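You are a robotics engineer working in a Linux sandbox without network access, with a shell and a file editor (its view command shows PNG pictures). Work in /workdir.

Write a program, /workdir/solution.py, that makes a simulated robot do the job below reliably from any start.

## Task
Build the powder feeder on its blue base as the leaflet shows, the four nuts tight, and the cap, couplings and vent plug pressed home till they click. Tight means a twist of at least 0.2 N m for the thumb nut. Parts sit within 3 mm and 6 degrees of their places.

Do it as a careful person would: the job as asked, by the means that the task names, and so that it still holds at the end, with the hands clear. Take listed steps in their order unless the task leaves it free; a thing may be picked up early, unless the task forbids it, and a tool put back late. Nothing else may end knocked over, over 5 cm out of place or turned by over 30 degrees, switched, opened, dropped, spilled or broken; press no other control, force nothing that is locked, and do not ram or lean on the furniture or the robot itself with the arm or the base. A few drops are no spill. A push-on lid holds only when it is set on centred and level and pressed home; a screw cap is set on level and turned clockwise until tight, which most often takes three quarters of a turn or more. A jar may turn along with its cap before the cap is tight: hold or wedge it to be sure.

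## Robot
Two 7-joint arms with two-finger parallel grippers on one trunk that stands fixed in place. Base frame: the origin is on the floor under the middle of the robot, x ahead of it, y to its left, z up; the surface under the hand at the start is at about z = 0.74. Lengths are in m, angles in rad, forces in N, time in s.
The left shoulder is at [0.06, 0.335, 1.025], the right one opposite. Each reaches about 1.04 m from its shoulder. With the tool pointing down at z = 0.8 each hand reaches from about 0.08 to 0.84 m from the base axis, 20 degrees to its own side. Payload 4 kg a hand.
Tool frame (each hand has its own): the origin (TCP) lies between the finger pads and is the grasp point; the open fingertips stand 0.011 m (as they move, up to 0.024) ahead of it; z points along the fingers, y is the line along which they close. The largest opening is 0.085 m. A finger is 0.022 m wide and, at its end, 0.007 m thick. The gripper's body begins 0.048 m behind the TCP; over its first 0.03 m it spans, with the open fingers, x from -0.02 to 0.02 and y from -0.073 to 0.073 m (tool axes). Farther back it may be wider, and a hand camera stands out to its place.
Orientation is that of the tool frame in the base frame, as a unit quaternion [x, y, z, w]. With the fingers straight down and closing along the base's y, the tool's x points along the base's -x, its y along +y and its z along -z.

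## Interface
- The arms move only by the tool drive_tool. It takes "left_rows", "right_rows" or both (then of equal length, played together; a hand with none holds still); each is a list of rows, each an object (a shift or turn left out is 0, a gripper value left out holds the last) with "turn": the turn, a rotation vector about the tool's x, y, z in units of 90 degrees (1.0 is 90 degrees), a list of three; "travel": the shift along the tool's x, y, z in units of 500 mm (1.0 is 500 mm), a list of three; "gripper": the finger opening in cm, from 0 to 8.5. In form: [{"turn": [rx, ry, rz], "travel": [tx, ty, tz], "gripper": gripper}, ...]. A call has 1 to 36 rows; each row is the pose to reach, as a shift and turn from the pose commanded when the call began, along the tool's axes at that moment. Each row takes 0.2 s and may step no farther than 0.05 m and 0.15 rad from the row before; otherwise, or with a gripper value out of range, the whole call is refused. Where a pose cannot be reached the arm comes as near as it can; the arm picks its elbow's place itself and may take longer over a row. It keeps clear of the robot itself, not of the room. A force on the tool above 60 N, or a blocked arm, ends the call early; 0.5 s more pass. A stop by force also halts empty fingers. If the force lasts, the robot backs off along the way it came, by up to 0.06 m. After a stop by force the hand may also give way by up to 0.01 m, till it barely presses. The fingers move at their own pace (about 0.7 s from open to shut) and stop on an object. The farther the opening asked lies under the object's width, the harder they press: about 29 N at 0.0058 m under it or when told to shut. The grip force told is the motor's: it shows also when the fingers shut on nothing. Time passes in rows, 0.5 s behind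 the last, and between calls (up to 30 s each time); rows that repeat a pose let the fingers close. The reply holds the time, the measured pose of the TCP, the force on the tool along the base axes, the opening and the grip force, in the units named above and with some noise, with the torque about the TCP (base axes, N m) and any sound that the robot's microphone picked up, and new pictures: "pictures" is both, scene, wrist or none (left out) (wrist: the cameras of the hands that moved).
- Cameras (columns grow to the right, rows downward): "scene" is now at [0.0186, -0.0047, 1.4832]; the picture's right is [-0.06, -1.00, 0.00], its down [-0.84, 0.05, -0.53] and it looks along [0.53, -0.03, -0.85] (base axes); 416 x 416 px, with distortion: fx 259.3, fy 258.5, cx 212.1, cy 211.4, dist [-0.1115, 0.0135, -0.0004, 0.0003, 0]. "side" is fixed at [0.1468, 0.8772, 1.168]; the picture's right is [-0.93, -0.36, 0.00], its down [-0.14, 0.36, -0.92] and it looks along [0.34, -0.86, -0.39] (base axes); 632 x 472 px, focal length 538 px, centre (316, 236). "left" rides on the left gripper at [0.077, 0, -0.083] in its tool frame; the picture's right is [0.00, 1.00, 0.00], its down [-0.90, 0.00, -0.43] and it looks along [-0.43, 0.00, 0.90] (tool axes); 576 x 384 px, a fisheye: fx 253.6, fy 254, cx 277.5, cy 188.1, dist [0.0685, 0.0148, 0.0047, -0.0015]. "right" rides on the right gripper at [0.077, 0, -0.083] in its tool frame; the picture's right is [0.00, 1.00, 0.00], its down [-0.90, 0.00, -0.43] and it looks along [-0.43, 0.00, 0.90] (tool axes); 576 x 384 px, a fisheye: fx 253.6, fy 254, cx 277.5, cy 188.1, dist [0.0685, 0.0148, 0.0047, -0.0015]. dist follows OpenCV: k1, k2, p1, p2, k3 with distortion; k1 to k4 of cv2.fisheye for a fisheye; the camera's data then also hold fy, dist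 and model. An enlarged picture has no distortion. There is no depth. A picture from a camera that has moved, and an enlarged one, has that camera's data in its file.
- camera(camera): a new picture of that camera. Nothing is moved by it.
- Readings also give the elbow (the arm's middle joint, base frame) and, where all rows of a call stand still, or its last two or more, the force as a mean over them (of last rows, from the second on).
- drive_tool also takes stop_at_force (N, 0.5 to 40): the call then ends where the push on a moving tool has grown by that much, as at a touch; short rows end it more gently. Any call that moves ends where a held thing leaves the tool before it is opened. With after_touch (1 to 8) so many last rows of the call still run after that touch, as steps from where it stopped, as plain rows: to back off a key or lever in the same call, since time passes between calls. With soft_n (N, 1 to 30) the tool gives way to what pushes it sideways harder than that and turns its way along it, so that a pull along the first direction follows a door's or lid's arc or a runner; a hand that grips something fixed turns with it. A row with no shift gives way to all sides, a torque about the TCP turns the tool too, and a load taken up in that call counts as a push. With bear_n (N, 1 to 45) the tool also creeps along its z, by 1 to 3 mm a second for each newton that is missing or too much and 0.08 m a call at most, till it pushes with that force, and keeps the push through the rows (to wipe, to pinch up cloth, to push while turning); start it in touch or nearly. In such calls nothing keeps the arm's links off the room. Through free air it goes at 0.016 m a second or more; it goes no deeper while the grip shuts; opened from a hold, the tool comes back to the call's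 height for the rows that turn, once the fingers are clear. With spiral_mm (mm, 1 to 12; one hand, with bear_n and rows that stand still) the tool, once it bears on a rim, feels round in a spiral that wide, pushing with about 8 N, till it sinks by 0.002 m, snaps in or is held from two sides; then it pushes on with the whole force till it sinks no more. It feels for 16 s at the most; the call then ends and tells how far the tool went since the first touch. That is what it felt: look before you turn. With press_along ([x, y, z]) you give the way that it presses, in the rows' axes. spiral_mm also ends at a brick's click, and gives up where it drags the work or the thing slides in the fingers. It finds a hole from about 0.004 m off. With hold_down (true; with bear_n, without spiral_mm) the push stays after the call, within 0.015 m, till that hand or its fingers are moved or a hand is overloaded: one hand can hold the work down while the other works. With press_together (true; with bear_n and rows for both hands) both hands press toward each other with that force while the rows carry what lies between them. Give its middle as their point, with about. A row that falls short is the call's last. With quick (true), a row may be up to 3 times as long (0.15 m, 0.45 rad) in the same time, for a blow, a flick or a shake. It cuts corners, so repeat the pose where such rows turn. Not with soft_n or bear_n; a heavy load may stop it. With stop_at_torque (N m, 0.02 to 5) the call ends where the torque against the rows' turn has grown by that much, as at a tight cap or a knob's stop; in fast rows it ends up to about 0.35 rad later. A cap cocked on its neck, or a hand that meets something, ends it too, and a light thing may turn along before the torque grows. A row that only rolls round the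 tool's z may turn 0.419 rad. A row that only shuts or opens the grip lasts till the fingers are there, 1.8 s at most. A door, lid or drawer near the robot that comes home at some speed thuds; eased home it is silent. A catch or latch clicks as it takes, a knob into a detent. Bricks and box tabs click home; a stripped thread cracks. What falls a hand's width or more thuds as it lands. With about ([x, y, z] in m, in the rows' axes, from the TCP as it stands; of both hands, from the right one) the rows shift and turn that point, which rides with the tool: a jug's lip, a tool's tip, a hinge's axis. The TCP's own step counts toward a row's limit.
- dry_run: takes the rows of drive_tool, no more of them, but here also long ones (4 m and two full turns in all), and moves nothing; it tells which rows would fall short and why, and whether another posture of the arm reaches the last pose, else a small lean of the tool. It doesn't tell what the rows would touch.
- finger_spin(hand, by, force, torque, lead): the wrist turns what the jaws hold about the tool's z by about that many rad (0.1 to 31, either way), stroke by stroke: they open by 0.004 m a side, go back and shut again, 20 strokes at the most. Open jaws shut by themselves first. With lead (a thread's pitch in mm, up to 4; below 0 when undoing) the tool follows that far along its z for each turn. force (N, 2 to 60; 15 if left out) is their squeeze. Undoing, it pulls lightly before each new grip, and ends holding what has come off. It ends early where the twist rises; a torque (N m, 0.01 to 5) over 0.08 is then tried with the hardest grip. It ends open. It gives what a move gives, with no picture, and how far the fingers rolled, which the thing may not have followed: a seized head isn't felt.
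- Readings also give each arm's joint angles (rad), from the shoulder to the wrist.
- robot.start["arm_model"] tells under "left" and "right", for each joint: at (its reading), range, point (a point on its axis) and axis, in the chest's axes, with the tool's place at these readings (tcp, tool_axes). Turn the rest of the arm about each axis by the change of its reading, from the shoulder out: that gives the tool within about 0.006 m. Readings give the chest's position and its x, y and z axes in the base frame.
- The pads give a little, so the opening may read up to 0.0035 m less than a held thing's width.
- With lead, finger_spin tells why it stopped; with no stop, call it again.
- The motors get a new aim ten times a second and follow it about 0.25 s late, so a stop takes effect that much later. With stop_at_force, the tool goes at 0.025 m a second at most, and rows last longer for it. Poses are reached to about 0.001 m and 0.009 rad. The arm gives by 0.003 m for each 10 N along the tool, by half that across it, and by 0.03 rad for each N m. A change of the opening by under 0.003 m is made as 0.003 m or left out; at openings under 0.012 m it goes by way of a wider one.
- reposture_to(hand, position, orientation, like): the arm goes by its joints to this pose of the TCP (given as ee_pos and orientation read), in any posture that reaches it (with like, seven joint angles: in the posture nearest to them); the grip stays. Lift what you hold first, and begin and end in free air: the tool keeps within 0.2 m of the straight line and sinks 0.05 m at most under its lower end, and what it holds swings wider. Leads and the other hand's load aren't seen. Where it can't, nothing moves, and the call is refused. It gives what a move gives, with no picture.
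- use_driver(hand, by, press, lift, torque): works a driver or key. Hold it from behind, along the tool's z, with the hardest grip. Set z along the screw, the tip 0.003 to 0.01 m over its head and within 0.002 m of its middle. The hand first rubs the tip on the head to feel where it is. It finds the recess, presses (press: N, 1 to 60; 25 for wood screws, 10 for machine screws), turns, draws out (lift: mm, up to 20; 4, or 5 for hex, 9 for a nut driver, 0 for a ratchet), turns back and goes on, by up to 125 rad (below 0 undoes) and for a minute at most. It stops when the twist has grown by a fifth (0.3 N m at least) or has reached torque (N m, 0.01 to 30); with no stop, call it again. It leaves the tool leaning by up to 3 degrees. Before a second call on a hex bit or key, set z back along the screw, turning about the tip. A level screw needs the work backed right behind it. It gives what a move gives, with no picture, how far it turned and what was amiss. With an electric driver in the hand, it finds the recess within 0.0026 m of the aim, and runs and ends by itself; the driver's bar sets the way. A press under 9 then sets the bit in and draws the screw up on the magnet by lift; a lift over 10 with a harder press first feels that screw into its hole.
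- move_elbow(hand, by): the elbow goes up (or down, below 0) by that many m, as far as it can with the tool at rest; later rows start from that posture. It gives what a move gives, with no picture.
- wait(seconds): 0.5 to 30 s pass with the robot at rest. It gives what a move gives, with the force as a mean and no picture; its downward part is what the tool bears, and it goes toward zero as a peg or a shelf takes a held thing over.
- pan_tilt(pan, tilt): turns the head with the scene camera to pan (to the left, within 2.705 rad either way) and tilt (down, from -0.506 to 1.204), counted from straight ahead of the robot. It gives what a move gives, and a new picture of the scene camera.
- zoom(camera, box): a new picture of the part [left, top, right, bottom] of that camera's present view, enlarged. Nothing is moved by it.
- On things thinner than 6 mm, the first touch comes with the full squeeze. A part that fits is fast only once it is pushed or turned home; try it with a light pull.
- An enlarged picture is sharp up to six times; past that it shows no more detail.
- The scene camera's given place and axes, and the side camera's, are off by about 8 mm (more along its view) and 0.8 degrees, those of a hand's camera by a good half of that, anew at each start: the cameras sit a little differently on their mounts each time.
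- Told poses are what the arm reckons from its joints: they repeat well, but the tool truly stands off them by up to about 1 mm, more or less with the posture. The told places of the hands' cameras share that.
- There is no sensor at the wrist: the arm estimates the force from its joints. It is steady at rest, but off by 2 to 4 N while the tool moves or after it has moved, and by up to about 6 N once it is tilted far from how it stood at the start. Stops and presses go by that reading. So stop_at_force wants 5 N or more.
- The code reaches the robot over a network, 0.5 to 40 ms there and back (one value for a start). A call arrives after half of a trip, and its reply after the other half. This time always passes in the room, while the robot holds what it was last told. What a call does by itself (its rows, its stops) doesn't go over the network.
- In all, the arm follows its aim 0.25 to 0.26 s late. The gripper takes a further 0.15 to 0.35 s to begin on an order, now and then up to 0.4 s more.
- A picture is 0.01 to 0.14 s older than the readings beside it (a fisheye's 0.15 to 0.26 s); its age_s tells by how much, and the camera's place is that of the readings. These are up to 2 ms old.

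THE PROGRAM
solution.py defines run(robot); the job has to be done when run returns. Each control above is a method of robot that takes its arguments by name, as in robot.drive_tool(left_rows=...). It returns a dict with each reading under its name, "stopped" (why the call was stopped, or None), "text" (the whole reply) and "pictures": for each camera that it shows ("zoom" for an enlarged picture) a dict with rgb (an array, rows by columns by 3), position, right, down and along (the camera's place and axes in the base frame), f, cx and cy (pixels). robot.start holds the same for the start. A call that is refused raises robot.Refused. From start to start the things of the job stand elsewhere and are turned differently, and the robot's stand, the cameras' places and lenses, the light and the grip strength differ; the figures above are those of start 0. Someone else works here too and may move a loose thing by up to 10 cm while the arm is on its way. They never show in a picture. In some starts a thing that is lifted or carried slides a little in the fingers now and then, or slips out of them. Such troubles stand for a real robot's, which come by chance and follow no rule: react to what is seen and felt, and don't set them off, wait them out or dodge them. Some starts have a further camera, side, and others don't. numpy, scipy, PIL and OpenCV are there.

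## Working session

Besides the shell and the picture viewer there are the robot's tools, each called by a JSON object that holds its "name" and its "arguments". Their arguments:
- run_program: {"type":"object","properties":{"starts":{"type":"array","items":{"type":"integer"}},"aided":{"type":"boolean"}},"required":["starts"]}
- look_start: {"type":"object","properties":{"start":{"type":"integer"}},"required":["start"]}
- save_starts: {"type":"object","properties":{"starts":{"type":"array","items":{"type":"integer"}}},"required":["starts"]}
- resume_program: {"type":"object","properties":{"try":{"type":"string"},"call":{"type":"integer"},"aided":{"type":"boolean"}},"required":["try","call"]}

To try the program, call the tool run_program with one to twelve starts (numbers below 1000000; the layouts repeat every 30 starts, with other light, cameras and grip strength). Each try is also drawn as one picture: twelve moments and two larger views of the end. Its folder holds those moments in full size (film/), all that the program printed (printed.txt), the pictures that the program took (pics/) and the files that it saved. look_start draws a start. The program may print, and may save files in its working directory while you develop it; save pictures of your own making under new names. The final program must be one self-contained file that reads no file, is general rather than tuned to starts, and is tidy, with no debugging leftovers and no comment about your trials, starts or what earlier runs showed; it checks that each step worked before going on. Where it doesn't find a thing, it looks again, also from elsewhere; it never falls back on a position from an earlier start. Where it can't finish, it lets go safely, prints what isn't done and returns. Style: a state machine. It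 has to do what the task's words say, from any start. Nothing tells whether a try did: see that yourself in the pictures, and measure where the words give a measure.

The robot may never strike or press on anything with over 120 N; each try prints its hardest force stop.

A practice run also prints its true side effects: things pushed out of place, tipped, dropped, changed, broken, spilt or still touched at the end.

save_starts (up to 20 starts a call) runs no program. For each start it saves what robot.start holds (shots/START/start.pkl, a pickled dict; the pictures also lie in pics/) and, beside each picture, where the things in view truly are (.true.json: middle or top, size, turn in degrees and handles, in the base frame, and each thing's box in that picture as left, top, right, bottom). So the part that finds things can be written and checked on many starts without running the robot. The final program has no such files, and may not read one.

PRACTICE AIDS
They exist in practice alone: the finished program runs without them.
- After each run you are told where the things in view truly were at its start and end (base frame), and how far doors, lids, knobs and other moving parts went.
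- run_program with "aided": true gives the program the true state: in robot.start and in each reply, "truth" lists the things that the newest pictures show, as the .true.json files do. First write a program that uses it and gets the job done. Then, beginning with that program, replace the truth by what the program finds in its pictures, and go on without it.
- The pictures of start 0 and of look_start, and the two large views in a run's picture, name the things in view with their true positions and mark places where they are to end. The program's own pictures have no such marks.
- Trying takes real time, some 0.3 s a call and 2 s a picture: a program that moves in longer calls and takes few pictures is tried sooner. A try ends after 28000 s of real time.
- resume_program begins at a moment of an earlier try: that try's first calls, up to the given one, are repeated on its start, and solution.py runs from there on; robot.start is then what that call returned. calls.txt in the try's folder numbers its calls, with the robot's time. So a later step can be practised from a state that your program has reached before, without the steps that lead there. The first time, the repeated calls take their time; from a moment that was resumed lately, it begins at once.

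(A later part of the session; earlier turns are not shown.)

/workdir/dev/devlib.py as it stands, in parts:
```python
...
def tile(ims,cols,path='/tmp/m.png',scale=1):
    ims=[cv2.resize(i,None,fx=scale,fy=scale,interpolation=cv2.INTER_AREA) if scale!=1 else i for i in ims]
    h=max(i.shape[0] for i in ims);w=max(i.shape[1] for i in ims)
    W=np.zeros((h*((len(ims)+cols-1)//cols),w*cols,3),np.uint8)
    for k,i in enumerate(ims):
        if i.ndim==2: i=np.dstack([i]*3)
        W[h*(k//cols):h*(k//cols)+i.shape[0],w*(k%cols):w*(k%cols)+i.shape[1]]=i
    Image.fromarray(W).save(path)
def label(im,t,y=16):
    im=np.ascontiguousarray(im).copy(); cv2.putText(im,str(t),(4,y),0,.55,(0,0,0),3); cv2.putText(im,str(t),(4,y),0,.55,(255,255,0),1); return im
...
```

```bash
cd /workdir; sed -n '380,440p' runs/025_start108/calls.txt | awk '{printf "%s:%s:%s ",$1,$2,substr($NF,1,5)}'; cat > dev/zooms.py <<'EOF'
"""zooms.py RUN START CALL0 CALL1 cols scale: montage of the zoom pictures between two calls"""
exec(open('/workdir/dev/devlib.py').read())
run,s,c0,c1,cols=map(int,sys.argv[1:6]); d0=f'/workdir/runs/{run:03d}_start{s}'
C=[l.split() for l in open(d0+'/calls.txt') if l.split()[-1]=='zoom']
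F=sorted(glob.glob(d0+'/pics/*_zoom.png'),key=lambda f:int(os.path.basename(f).split('_')[0]))
ims=[label(cv2.resize(np.array(Image.open(f).convert('RGB')),None,fx=float(sys.argv[6]),fy=float(sys.argv[6]),interpolation=cv2.INTER_AREA),f'{c[0]} {c[1]}s') for c,f in zip(C,F) if c0<=int(c[0])<=c1]
print(len(ims)); tile(ims,cols)
EOF
python dev/zooms.py 25 108 382 440 6 0.37
```

```text
380:838.0:finge 381:839.1:wait 382:839.1:zoom 383:839.1:zoom 384:840.3:drive 385:912.7:finge 386:913.8:wait 387:913.8:zoom 388:913.9:zoom 389:915.0:drive 390:956.0:finge 391:957.0:wait 392:957.0:zoom 393:957.1:zoom 394:958.3:drive 395:970.6:finge 396:971.6:wait 397:971.6:zoom 398:971.7:zoom 399:973.3:drive 400:980.0:drive 401:981.0:wait 402:981.0:zoom 403:983.0:drive 404:984.1:wait 405:984.1:zoom 406:985.7:drive 407:987.5:drive 408:988.6:drive 409:989.6:wait 410:989.6:zoom 411:990.9:drive 412:997.1:drive 413:998.1:wait 414:998.1:zoom 415:999.5:drive 416:1000.4:drive 417:1001.1:drive 418:1002.3:drive 419:1003.4:drive 420:1004.6:drive 421:1011.0:drive 422:1014.8:drive 423:1015.8:wait 424:1015.8:zoom 425:1017.6:drive 426:1018.6:wait 427:1018.7:zoom 428:1020.3:drive 429:1022.0:drive 430:1023.6:drive 431:1024.6:wait 432:1024.6:zoom 433:1025.9:drive 434:1027.5:drive 435:1028.5:wait 436:1028.5:zoom 437:1028.6:zoom 438:1030.6:drive 439:1031.6:wait 440:1031.6:zoom 18
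```

View /tmp/m.png

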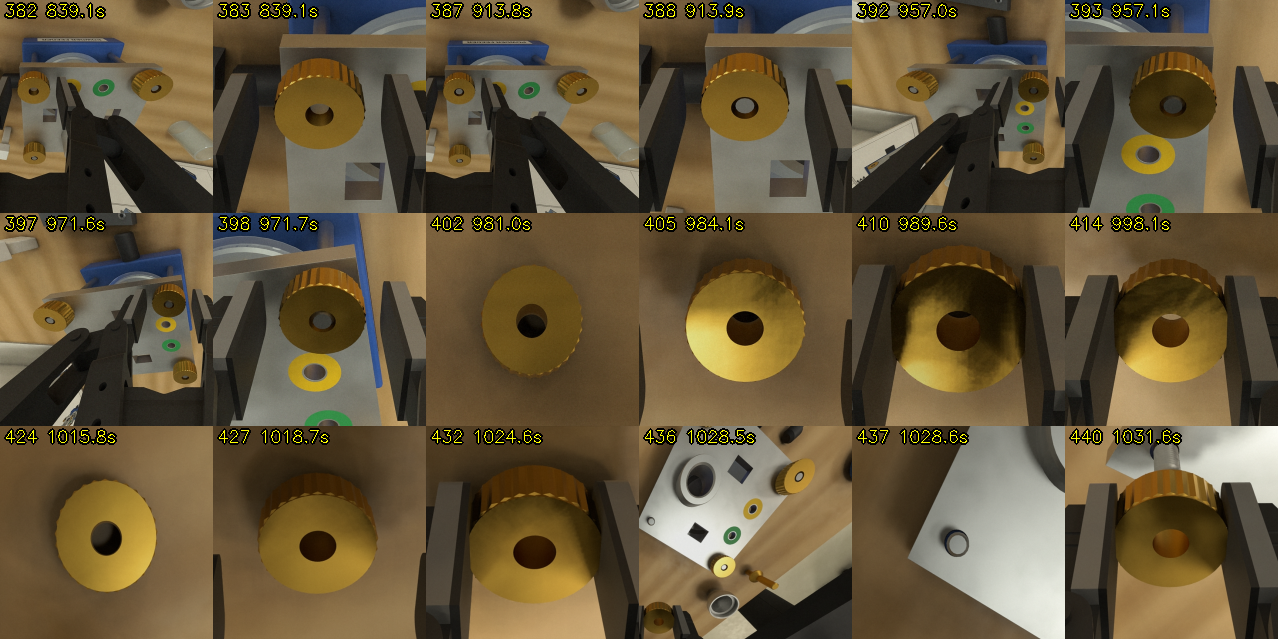

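```bash
cd /workdir; ls; ls src dev; wc -l src/*; ps aux --sort=-%cpu | head -5
```

```text
dev
pics
runs
shots
solution.py
src
start0
dev:
build.py
devlib.py
drops.py
droptab.py
ed.py
exp1.py
exp1_run.py
exp2_run.py
exp3_run.py
exp4_run.py
hooks.py
lg.sh
lib0.py
lint.py
mont.py
mount0.pkl
nuts.py
ortho.py
probe.py
slips.sh
spy.py
stats.py
subsets.py
t_case.py
t_detect.py
t_plan.py
t_survey.py
t_tilted.py
t_tumble.py
worlds
zooms.py

src:
10_geometry.py
20_models.py
25_parts.py
30_vision.py
35_search.py
40_arm.py
50_planner.py
60_job.py
   294 src/10_geometry.py
   131 src/20_models.py
    91 src/25_parts.py
   333 src/30_vision.py
   541 src/35_search.py
   254 src/40_arm.py
   378 src/50_planner.py
   650 src/60_job.py
  2672 total
USER       PID %CPU %MEM    VSZ   RSS TTY      STAT START   TIME COMMAND
root      4376  0.8  0.0      0     0 ?        I    01:14   5:53 [kdamond.0]
root         1  0.6  0.3  67172 14808 ?        S<Ll Dec24   6:10 /process_api --firecracker-init --addr 0.0.0.0:2024 --max-ws-buffer-size 32768 --block-local-connections --log-vsock-port 5002 --control-vsock-port 5001 --listen-vsock-port 2024 --tcp-readiness-only --auth-required
root     11273  0.0  0.0      0     0 ?        I    12:52   0:00 [kworker/0:0-virtio_vsock]
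```

```bash
cd /workdir; sed -n 1,520p src/60_job.py
```

```text
# ---------------------------------------------------------------------------
# The job
# ---------------------------------------------------------------------------


@dataclass(frozen=True)
class Step:
    """A part, what takes it, its place there, how far it sinks in, and how it is finished.

    A step that only gets its part ready ends when one more hop would put the part in its place.
    """

    part: str
    receiver: str
    spot: tuple
    entry: float
    finish: Finish = Finish.SET
    only_ready: bool = False


def nut_step(corner, finish=Finish.SCREW):
    return Step("nut", "cover", (*CORNERS[corner], 10), 15, finish)


# The first nut is only run down, since alone it would lever the cover up; further rounds tighten all four.
# The vent plug is stood up while the feeder is still low, since that brings the forearm down near it.
STEPS = (
    Step("glide ring", "base", (0, 0, 35), 38),
    Step("disc", "base", (0, 0, 45), 28),
    Step("cap", "base", (0, 0, 64.4), 8.6, Finish.CLICK),
    Step("chamber ring", "base", (0, 0, 30), 22),
    Step("cover", "base", (0, 0, 82), 25),
    nut_step(0, Finish.RUN_DOWN),
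    *[nut_step(corner) for corner in (1, 2, 3, 0, 2, 3, 1, 0, 2, 3)],
    Step("black shoe", "cover", (36, -4, -31), 41),
    Step("white shoe", "cover", (-36, -4, -31), 41),
    Step("yellow coupling", "cover", (17, -44, 1), 9, Finish.CLICK),
    Step("green coupling", "cover", (-17, -44, 1), 9, Finish.CLICK),
    Step("vent plug", "cover", (0, 30, 128), 9, Finish.CLICK, only_ready=True),
    Step("funnel", "cover", (0, 30, 13), 19),
    Step("stirrer", "funnel", (0, 0, 6.4), 49.6),
    Step("sight tube", "funnel", (0, 0, 46), 33.4),
    Step("sieve", "sight tube", (0, 0, 46), 10),
    Step("lid", "sieve", (0, 0, 12), 8),
    Step("vent plug", "lid", (0, 0, 11), 9, Finish.CLICK),
)

SURVEY_SPOTS = ((408, -430), (408, -140), (790, -140), (790, -430), (408, 470), (408, 160), (790, 160), (790, 470))
MORE_SPOTS = tuple(itertools.product((330, 600, 830), (-570, -285, 10, 315, 620)))
SEEN, FEWEST_POINTS, PEEK = 0.36, 120, 42.0
SEAT_TOLERANCE, LEAN_TOLERANCE = 2.2, 4 * DEG
PITCH, THREAD_START, NUT_GAP, NUT_TORQUE = 1.25, 7.2, 0.9, 0.35
SETBACKS_PER_STEP, ROUNDS_PER_STEP = 12, 40


def feeder_before(kind, base):
    """The shapes that will stand on the base when the turn of a kind of part comes."""
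    poses, shapes = {"base": base.pose}, []
    for step in itertools.takewhile(lambda step: step.part != kind.name, STEPS):
        if not step.only_ready:
            poses[step.part] = poses[step.receiver] @ frame(step.spot)
            shapes.append((KINDS[step.part].model, poses[step.part]))
    return shapes


class State(enum.Enum):
    SURVEY = enum.auto()
    CHOOSE = enum.auto()
    LOOK_AHEAD = enum.auto()
    SEARCH = enum.auto()
    INSPECT = enum.auto()
    PICK = enum.auto()
    ALIGN = enum.auto()
    INSERT = enum.auto()
    PRESS = enum.auto()
    SCREW = enum.auto()
    RELEASE = enum.auto()
    VERIFY = enum.auto()
    RECOVER = enum.auto()
    PUT_AWAY = enum.auto()
    FINISH = enum.auto()
    DONE = enum.auto()


class Job:
    """The state machine. Each state is a method that returns the next state."""

    def __init__(self, robot):
        self.robot, self.world = robot, World()
        self.arms = [Arm(robot, side) for side in ("left", "right")]
        self.steps = list(STEPS)
        self.arm = self.hop = None
        self.views, self.shunned, self.unchecked = [], [], list(self.world.things)
        self.setbacks = self.rounds = self.searches = self.misses = 0
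        self.surveyed = self.home = self.regrip = self.fell_on_seat = False

    def run(self):
        state = State.SURVEY
        while state is not State.DONE:
            try:
                state = getattr(self, state.name.lower())()
            except (Setback, self.robot.Refused) as trouble:
                print(f"Setback in {state.name.lower()}: {trouble}")
                self.setbacks += 1
                state = State.RECOVER if self.setbacks < SETBACKS_PER_STEP + 3 else State.FINISH

    # States

    def survey(self):
        """Calibrates the hand cameras and finds everything on the table."""
        seen = []
        for arm in self.arms:
            arm.reposture(arm.parked)
        for spot in SURVEY_SPOTS:
            views = self.visit(spot)
            if views:
                seen.append((self.arm, views))
                if self.arm.mount_support < 0.85:
                    self.arm.calibrate()
        for arm in self.arms:
            own = [view for other, views in seen if other is arm for view in views]
            if not own:
                raise Setback(f"the {arm.side} hand saw nothing")
            arm.wood = wood_tint(own)
            for view in own:
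                view.wood = arm.wood
                view.set_mount(arm.mount)
        stations = [Station(views) for _, views in seen]
        self.world.extent, self.world.leaflet = table_extent(stations), find_leaflet(stations)
        self.world.find_missing(stations, PLAUSIBLE)
        self.surveyed, self.setbacks = True, 0
        return State.CHOOSE

    def choose(self):
        """Plans the next hop of the first step that is not done."""
        if not self.steps:
            return State.FINISH
        step, world = self.steps[0], self.world
        kind = KINDS[step.part]
        seat = Seat(world.named(step.receiver), frame(step.spot), step.entry, step.finish)
        loose = [thing for thing in world.things if thing.kind is kind and thing.loose]
        self.home, self.rounds = False, self.rounds + 1
        if self.rounds > ROUNDS_PER_STEP:
            raise Setback(f"the {kind.name} gets no nearer to its seat")
        if seat.receiver.lost:
            return State.SEARCH
        if self.holding():
            planner, hop = self.planner(self.hop.thing), Hop(math.inf)
            if self.hop.thing.kind is kind and not (self.regrip or step.only_ready):
                hop = planner.way(self.hop.thing.pose, seat, 2, in_hand=self.hop)
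            return self.adopt(hop if hop.arm else planner.aside(self.hop), State.ALIGN)
        if world.missing() and not self.searches:
            return State.SEARCH
        if self.unchecked:
            return State.LOOK_AHEAD
        if fitted := world.fitted_at(kind, seat.pose):
            return self.adopt(self.planner(fitted).hop(seat.pose, seat), State.ALIGN)
        if not loose:
            return State.SEARCH
        hop = self.first_hop(loose, seat)
        if step.only_ready and hop.arm and hop.seat.finish is step.finish:
            return self.next_step()
        return self.adopt(hop, State.INSPECT)

    def look_ahead(self):
        """Moves those parts into the open that the growing feeder would hem in."""
        while self.unchecked and self.setbacks < 5:
            thing = self.unchecked[0]
            if thing.loose and np.linalg.norm(thing.middle - self.world.base.middle) < FEEDER_YARD:
                now = self.planner(thing).aside()
                if self.planner(thing, feeder_before(thing.kind, self.world.base)).aside().cost > now.cost + HOP_COST:
                    return self.adopt(now, State.INSPECT)
            self.unchecked.pop(0)
        self.unchecked, self.setbacks, self.rounds = [], 0, 0
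        return State.CHOOSE

    def search(self):
        """Looks for what is missing: first where it was last seen, then from ever farther places."""
        world = self.world
        hints = [thing.middle[:2] for thing in world.missing() if thing.pose is not None]
        others = sorted(MORE_SPOTS + SURVEY_SPOTS,
                        key=lambda spot: np.linalg.norm(spot - hints[0]) if hints else 0)
        least = PLAUSIBLE if self.searches else LIKELY
        self.searches += 1
        for spot in hints + others:
            if views := self.visit(spot):
                station = Station(views)
                world.review(station)
                world.find_missing([station], least, thorough=True)
            if not world.missing():
                self.searches = 0
                return State.CHOOSE
        if self.searches > 2:
            self.setbacks = SETBACKS_PER_STEP
        raise Setback("not found: " + ", ".join(thing.kind.name for thing in world.missing()))

    def inspect(self):
        """Takes a close look at the part that is to be picked."""
        hop, arm, thing = self.hop, self.arm, self.hop.thing
        opening = min(hop.hold.width + 14, WIDEST)
        self.go(arm, self.planner().viewpoint(arm, hop.take, thing.middle, opening, thing), opening)
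        self.views = self.look_at(thing, self.grip_point())
        station, known = Station(self.views[:1]), self.world.shapes(thing)
        yaws = np.arange(-45, 46, 3) * DEG if thing.kind.turns or not thing.upright else [0]
        find = station.judge(thing.kind, self.fit(thing, self.views, lattice(6, 0.75), yaws), known)
        if find.score < CERTAIN:
            higher = lattice((3, 3, 24), 1, (X, Y, thing.sight))
            higher = higher[higher[:, 2] > TABLE_Z - 2 - thing.heights[0]]
            other = best_find([station.follow(thing.kind, thing.middle, thing.heights[0], known),
                               station.settle(thing.kind, find.pose, known),
                               station.judge(thing.kind, self.fit(thing, self.views, higher, yaws), known)])
            find = other if other.score > find.score + 0.1 else find
        if find.score < PLAUSIBLE:
            self.shunned.append((arm, arm.pose))
            self.world.doubt(thing)
            raise Setback(f"the {thing.kind.name} is not where it was")
        self.world.found(thing, find.pose)
        thing.eye = station.eye
        return State.PICK if apart(find.pose, hop.hold.start) < 35 else State.CHOOSE

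    def pick(self):
        """Grips the part from above; the wall of a lying ring, from its open end."""
        hop, arm, thing = self.hop, self.arm, self.hop.thing
        model, width = thing.kind.model, hop.hold.width
        opening = self.planner(thing).opening_for(hop.take, width)
        lead_in = frame(25 * thing.pose[:3, 2] * (model is CHAMBER_RING and not thing.upright))
        depth = max(thing.heights[1] - apply(lead_in @ hop.take, gripper(width).corners)[:, 2].min(), 0)
        over = raised(lead_in, depth + HOVER)
        self.travel(arm, over @ hop.take, opening)
        if not self.confirm(thing, self.grip_point()):
            self.shunned.append((arm, hop.take))
            if self.setbacks % 3 == 2:
                self.world.doubt(thing)
            raise Setback(f"the {thing.kind.name} is not seen where it was")
        if self.stands_on_other_end(thing):
            return State.CHOOSE
        if arm.miss(over @ hop.take) > 4:
            arm.move(over @ hop.take)
        if self.sink(lead_in @ hop.take, (depth + 3, 0)) > 2.5 or place(lead_in).any() and not arm.creep(hop.take):
            self.shunned.append((arm, hop.take))
            raise Setback(f"the fingers met something at the {thing.kind.name}")
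        arm.set_opening(0)
        views = arm.look(thing.middle, model.radius + 6)
        held = inverse(views[0].tool) @ thing.pose
        held[1, 3] = hop.hold.held[1, 3]
        others = self.world.shapes(thing)
        pose = polish(model, views[0].tool @ held, views, (1, 1, 0, 0, 0, thing.yaw_play), others)
        if not max(width - 4.5, 1) < arm.opening < width + 2.5:
            self.shunned.append((arm, hop.take))
            arm.set_opening(opening)
            raise Setback(f"the fingers did not close on the {thing.kind.name}")
        thing.held, self.regrip = True, hop.hold.rough
        self.note_load(inverse(views[0].tool) @ pose)
        arm.move(raised(arm.pose, 35), step=12)
        self.check_load()
        return State.ALIGN

    def align(self):
        """Measures the part in the hand and, from two sides, the receiver; ends over the seat.

        Where the part hides the receiver, the hand draws back to look past it.
        """
        arm, seat = self.arm, self.hop.seat
        opening = None if arm.load else min(self.hop.hold.width + 10, WIDEST)
        if seat.receiver:
            self.go(arm, self.planner().viewpoint(arm, self.hover(), seat.mouth, opening or arm.opening,
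                                                  seat.receiver), opening)
            self.views = self.look_at(seat.receiver, seat.mouth)
            yaws = np.arange(-3, 3.1, 1) * DEG if seat.receiver.kind.turns else [0]
            pose = self.fit(seat.receiver, self.views, lattice(6, 0.75), yaws)
            if support(seat.receiver.kind.model, pose, self.views, self.world.shapes(seat.receiver)) < SEEN:
                self.shunned.append((arm, arm.pose))
                self.miss_receiver(seat.receiver)
                raise Setback(f"the {seat.receiver.kind.name} is not where it was")
            self.world.found(seat.receiver, pose)
        (self.travel if seat.receiver else self.go)(arm, self.hover(), opening)
        if arm.load and self.measure_load() > 5:
            return State.CHOOSE
        if seat.receiver and not self.confirm(seat.receiver, seat.mouth):
            self.travel(arm, frame(-PEEK * unit(arm.pose[:3, 0] * [1, 1, 0])) @ raised(self.hover(), 5))
            if not self.confirm(seat.receiver, seat.mouth):
                self.shunned.append((arm, self.hop.put))
                raise Setback(f"the {seat.receiver.kind.name} is not seen well")
            self.travel(arm, self.hover())
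        if arm.load:
            return State.INSERT
        return State.PRESS if seat.finish is Finish.CLICK else State.SCREW

    def insert(self):
        """Lowers the part into its seat, feeling for the hole if it does not go in."""
        arm, seat = self.arm, self.hop.seat
        enough = {Finish.PARK: 3.0, Finish.SET: 3.6, Finish.CLICK: seat.entry - 1.3}.get(seat.finish, THREAD_START + 2)
        end = {Finish.PARK: -1.5, Finish.SET: -1.0, Finish.CLICK: 0.0}.get(seat.finish, THREAD_START - 1)
        arm.clicked = False
        left = self.sink(self.hop.put, (seat.entry + 7, seat.entry + 4, seat.entry + 1.5, end))
        if left > enough:
            self.measure_load()
            left = self.sink(self.hop.put, (end,))
        if enough < left < seat.entry + 2 and seat.receiver:
            arm.press(12, spiral_mm=3)
            self.check_load()
            left = arm.pose[2, 3] - self.hop.put[2, 3]
        if left > (enough if seat.receiver else HOVER):
            self.shunned.append((arm, self.hop.put))
            self.regrip |= self.setbacks % 3 == 2
            raise Setback(f"the {self.hop.thing.kind.name} stays {left:.0f} mm above its seat")
        if seat.finish in (Finish.SCREW, Finish.RUN_DOWN):
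            self.let_go(raised(seat.pose, THREAD_START))
            self.hop.thing.thread_left = THREAD_START
            return State.SCREW
        return State.PRESS if seat.finish is Finish.CLICK else State.RELEASE

    def press(self):
        """Presses the part home: in the grip, or with the shut fingertips if that did not do."""
        arm, thing = self.arm, self.hop.thing
        if not arm.load:
            arm.set_opening(0)
            tip = apply(arm.pose, (np.clip(-40 * arm.pose[2, 0], -8, 8), 0, fingertip(0)))
            top = apply(thing.pose, Z * thing.kind.model.high[2])
            self.sink(frame(top - tip) @ arm.pose, (HOVER, 0))
        for force in (22, 32) if arm.load else (28, 40):
            if not arm.clicked:
                arm.press(force)
                self.check_load()
        self.home = arm.clicked or not arm.load
        return State.RELEASE

    def screw(self):
        """Turns a nut down its stud, and on till it is tight unless it is only to be run down.

        The count of turns tells how far the nut has to go, as long as the pictures bear it out.
        """
        arm, nut, run_down = self.arm, self.hop.thing, self.hop.seat.finish is Finish.RUN_DOWN
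        tight = False
        for _ in range(9):
            height = self.measure_nut()
            if abs(height - nut.thread_left) > 2.3:
                nut.thread_left = height
            if nut.thread_left < (NUT_GAP + 0.2 if run_down and not tight else SEAT_TOLERANCE if tight else -math.inf):
                return State.RELEASE
            tip = Z * (3.5 + fingertip(2 * NUT.high[0]))
            self.sink(frame(place(nut.pose) + tip, straightened(arm.pose)[:3, :3]), (0,))
            if tight:
                rolled = -abs(arm.spin(-4, lead=-PITCH, force=30, torque=NUT_TORQUE + 0.2))
                arm.set_opening(40)
            else:
                wanted = (nut.thread_left - NUT_GAP) / PITCH * 2 * math.pi if run_down else 20
                rolled = arm.spin(min(wanted, 20), lead=PITCH, force=15, torque=NUT_TORQUE)
            nut.thread_left = max(nut.thread_left - rolled / (2 * math.pi) * PITCH, 0.0)
            nut.fitted, tight = True, not tight and "torque asked" in (arm.stopped or "")
        raise Setback("a nut does not come tight")

    def release(self):
        arm, thing, finish = self.arm, self.hop.thing, self.hop.seat.finish
        if arm.load:
            self.let_go(self.hop.seat.pose)
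        depth = thing.heights[1] - apply(arm.pose, gripper(arm.opening).corners)[:, 2].min()
        arm.move(raised(arm.pose, max(depth, 0) + HOVER + 4), step=12)
        if finish in (Finish.SCREW, Finish.RUN_DOWN):
            return self.next_step()
        return State.CHOOSE if finish is Finish.PARK else State.VERIFY

    def verify(self):
        """Checks that the part sits in its place, from a second place if need be."""
        arm, thing, seat = self.arm, self.hop.thing, self.hop.seat
        model, others = thing.kind.model, self.world.shapes(thing)
        views, grid = [], Z * np.arange(-1.8, seat.entry + 2, 0.6)[:, None]
        for second in (False, True):
            if second:
                self.travel(arm, self.planner().viewpoint(arm, arm.pose, thing.middle, arm.opening, thing))
                grid = (grid[:, None] + lattice(4.5, 0.9)).reshape(-1, 3)
            views += arm.look(thing.middle, model.radius + 8)
            pose = refit(model, seat.pose, views, grid, (0.4, 0.4, 1, 0.02, 0.02, thing.yaw_play), others)
            seen, height = support(model, pose, views, others) > SEEN, pose[2, 3] - seat.pose[2, 3]
            seated = seen and abs(height) < SEAT_TOLERANCE and angle_between(pose[:3, 2], Z) < LEAN_TOLERANCE
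            if seated:
                break
        thing.pose, thing.lost = seat.pose if seated else pose, not seen
        thing.fitted = seated or seen and seat.finish is Finish.CLICK and height < seat.entry - 1.3
        if not seated:
            raise Setback(f"the {thing.kind.name} does not sit in its place")
        if not self.home and seat.finish is Finish.CLICK:
            raise Setback(f"the {thing.kind.name} has not clicked")
        return self.next_step()

    def recover(self):
        """Lifts the hand clear, then tries again or gives up."""
        if self.arm:
            at_seat = self.hop and self.hop.arm is self.arm and self.near_seat()
            depth = self.hover()[2, 3] - self.arm.pose[2, 3] if at_seat else 0
            self.arm.move(raised(self.arm.pose, max(depth, 30)), step=12)
            self.check_load()
        if self.fell_on_seat:
            self.fell_on_seat, self.home = False, self.arm.clicked
            return State.VERIFY
        if self.setbacks >= SETBACKS_PER_STEP:
            return State.PUT_AWAY if self.holding() else State.FINISH
        return State.CHOOSE if self.surveyed else State.SURVEY

    def put_away(self):
        """Sets down what the hand holds."""
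        self.adopt(self.planner(self.hop.thing).aside(self.hop), None)
        self.go(self.arm, self.hover())
        self.sink(self.hop.put, (-1.5,))
        self.release()
        return State.FINISH

    def finish(self):
        for arm in self.arms:
            try:
                if arm.load:
                    self.arm = arm
                    self.sink(raised(arm.pose, TABLE_Z - arm.pose[2, 3]), (0,))
                    self.let_go(arm.pose @ arm.load[1])
                self.travel(arm, arm.parked)
            except (Setback, self.robot.Refused) as trouble:
                print(f"The {arm.side} hand stays where it is: {trouble}")
        undone = dict.fromkeys(step.part for step in self.steps)
        print("Not done: " + ", ".join(undone) if undone else "The feeder is built.")
        return State.DONE

    # Planning

    def planner(self, thing=None, foreseen=()):
        return Planner(self.world, self.arms, self.shunned, thing, foreseen)

    def first_hop(self, things, seat):
        """The first hop toward a seat; it clears away whatever lies on the part or hems it in."""
        best = Hop(math.inf)
        for hops in (1, 2, 3):
            for thing in things if best.cost > (hops - 1) * (HOP_COST + 1.5) else ():
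                extra = HOP_COST * bool(self.world.burden(thing))
                hop = self.planner(thing).way(thing.pose, seat, hops, best.cost - extra)
                best = cheapest([best, replace(hop, cost=hop.cost + extra)])
        if best.arm:
            burden = self.world.burden(best.thing)
            return self.planner(burden).aside() if burden else best
        gaps = {other: np.linalg.norm(other.middle - things[0].middle) - other.kind.model.radius
                for other in self.world.things if other.loose and other is not things[0]}
        neighbours = sorted((other for other in gaps if gaps[other] < 90), key=gaps.get)
        if not neighbours and not self.shunned:
            self.world.doubt(things[0])
        return cheapest([self.planner(other).aside() for other in neighbours[:1]])

    def adopt(self, hop, state):
        if not hop.arm:
            self.shunned = []
            raise Setback("there is no grip for the part")
        self.hop, self.arm = hop, hop.arm
        if state is State.INSPECT:
            hop.thing.pose = hop.hold.start
        return state

    def next_step(self):
        self.steps.pop(0)
        self.setbacks, self.rounds, self.misses, self.shunned = 0, 0, 0, []
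        return State.CHOOSE

    def miss_receiver(self, receiver):
        """At first the whole feeder is looked for. If that does not help, the receiver has come off it."""
        self.misses += 1
        if self.misses < 3 or not receiver.fitted or receiver is self.world.feeder:
            return self.world.lose(receiver)
        self.steps = list(itertools.dropwhile(lambda step: step.part != receiver.kind.name, STEPS))
        for thing in (self.world.named(step.part) for step in self.steps):
            thing.lost, thing.fitted = thing.lost or thing.fitted, False
        self.misses = 0

    def holding(self):
        return any(arm.load for arm in self.arms)

    def hover(self):
        return raised(self.hop.put, self.hop.seat.entry + HOVER)

    def near_seat(self):
        return np.linalg.norm((place(self.hop.arm.pose) - place(self.hop.put))[:2]) < 15

    def grip_point(self):
        return apply(self.hop.take, Z * (fingertip(self.hop.hold.width) - BITE))

    # Moving

    def go(self, arm, goal, opening=None):
        """Takes one hand to a pose with its arm in the usual posture, and the other hand out of the way."""
        for other in self.arms:
            if other is not arm and other.miss(other.parked) > 20:
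                self.travel(other, other.parked)
        self.travel(arm, goal, opening)
        if arm.twisted:
            self.untwist(arm, goal)
            self.travel(arm, goal)

    def travel(self, arm, goal, opening=None):
        goal = arm.within_reach(goal)
        for attempt in range(3):
            if attempt == 2 or attempt and arm.twisted:
                self.untwist(arm, goal)
            self.follow_route(arm, goal, opening)
            if arm.miss(goal) < 4:
                return
        self.shunned.append((arm, goal))
        raise Setback(f"the {arm.side} arm does not reach its goal")

    def follow_route(self, arm, goal, opening=None):
        route = self.planner().route(arm, goal, max(opening or 0, arm.opening))
        if not route:
            self.shunned.append((arm, goal))
            raise Setback("there is no free way for the hand")
        arm.drive(route, opening)
        self.check_load()
        if arm.stopped:
            raise Setback(f"the {arm.side} arm was stopped: {arm.stopped}")

    def untwist(self, arm, goal):
        """Rises clear of everything and swings to the usual posture over a goal."""
        start, end = self.planner().aloft(arm, (arm.pose, goal))
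        self.follow_route(arm, start)
        if arm.pose[2, 3] > start[2, 3] - 15:
```

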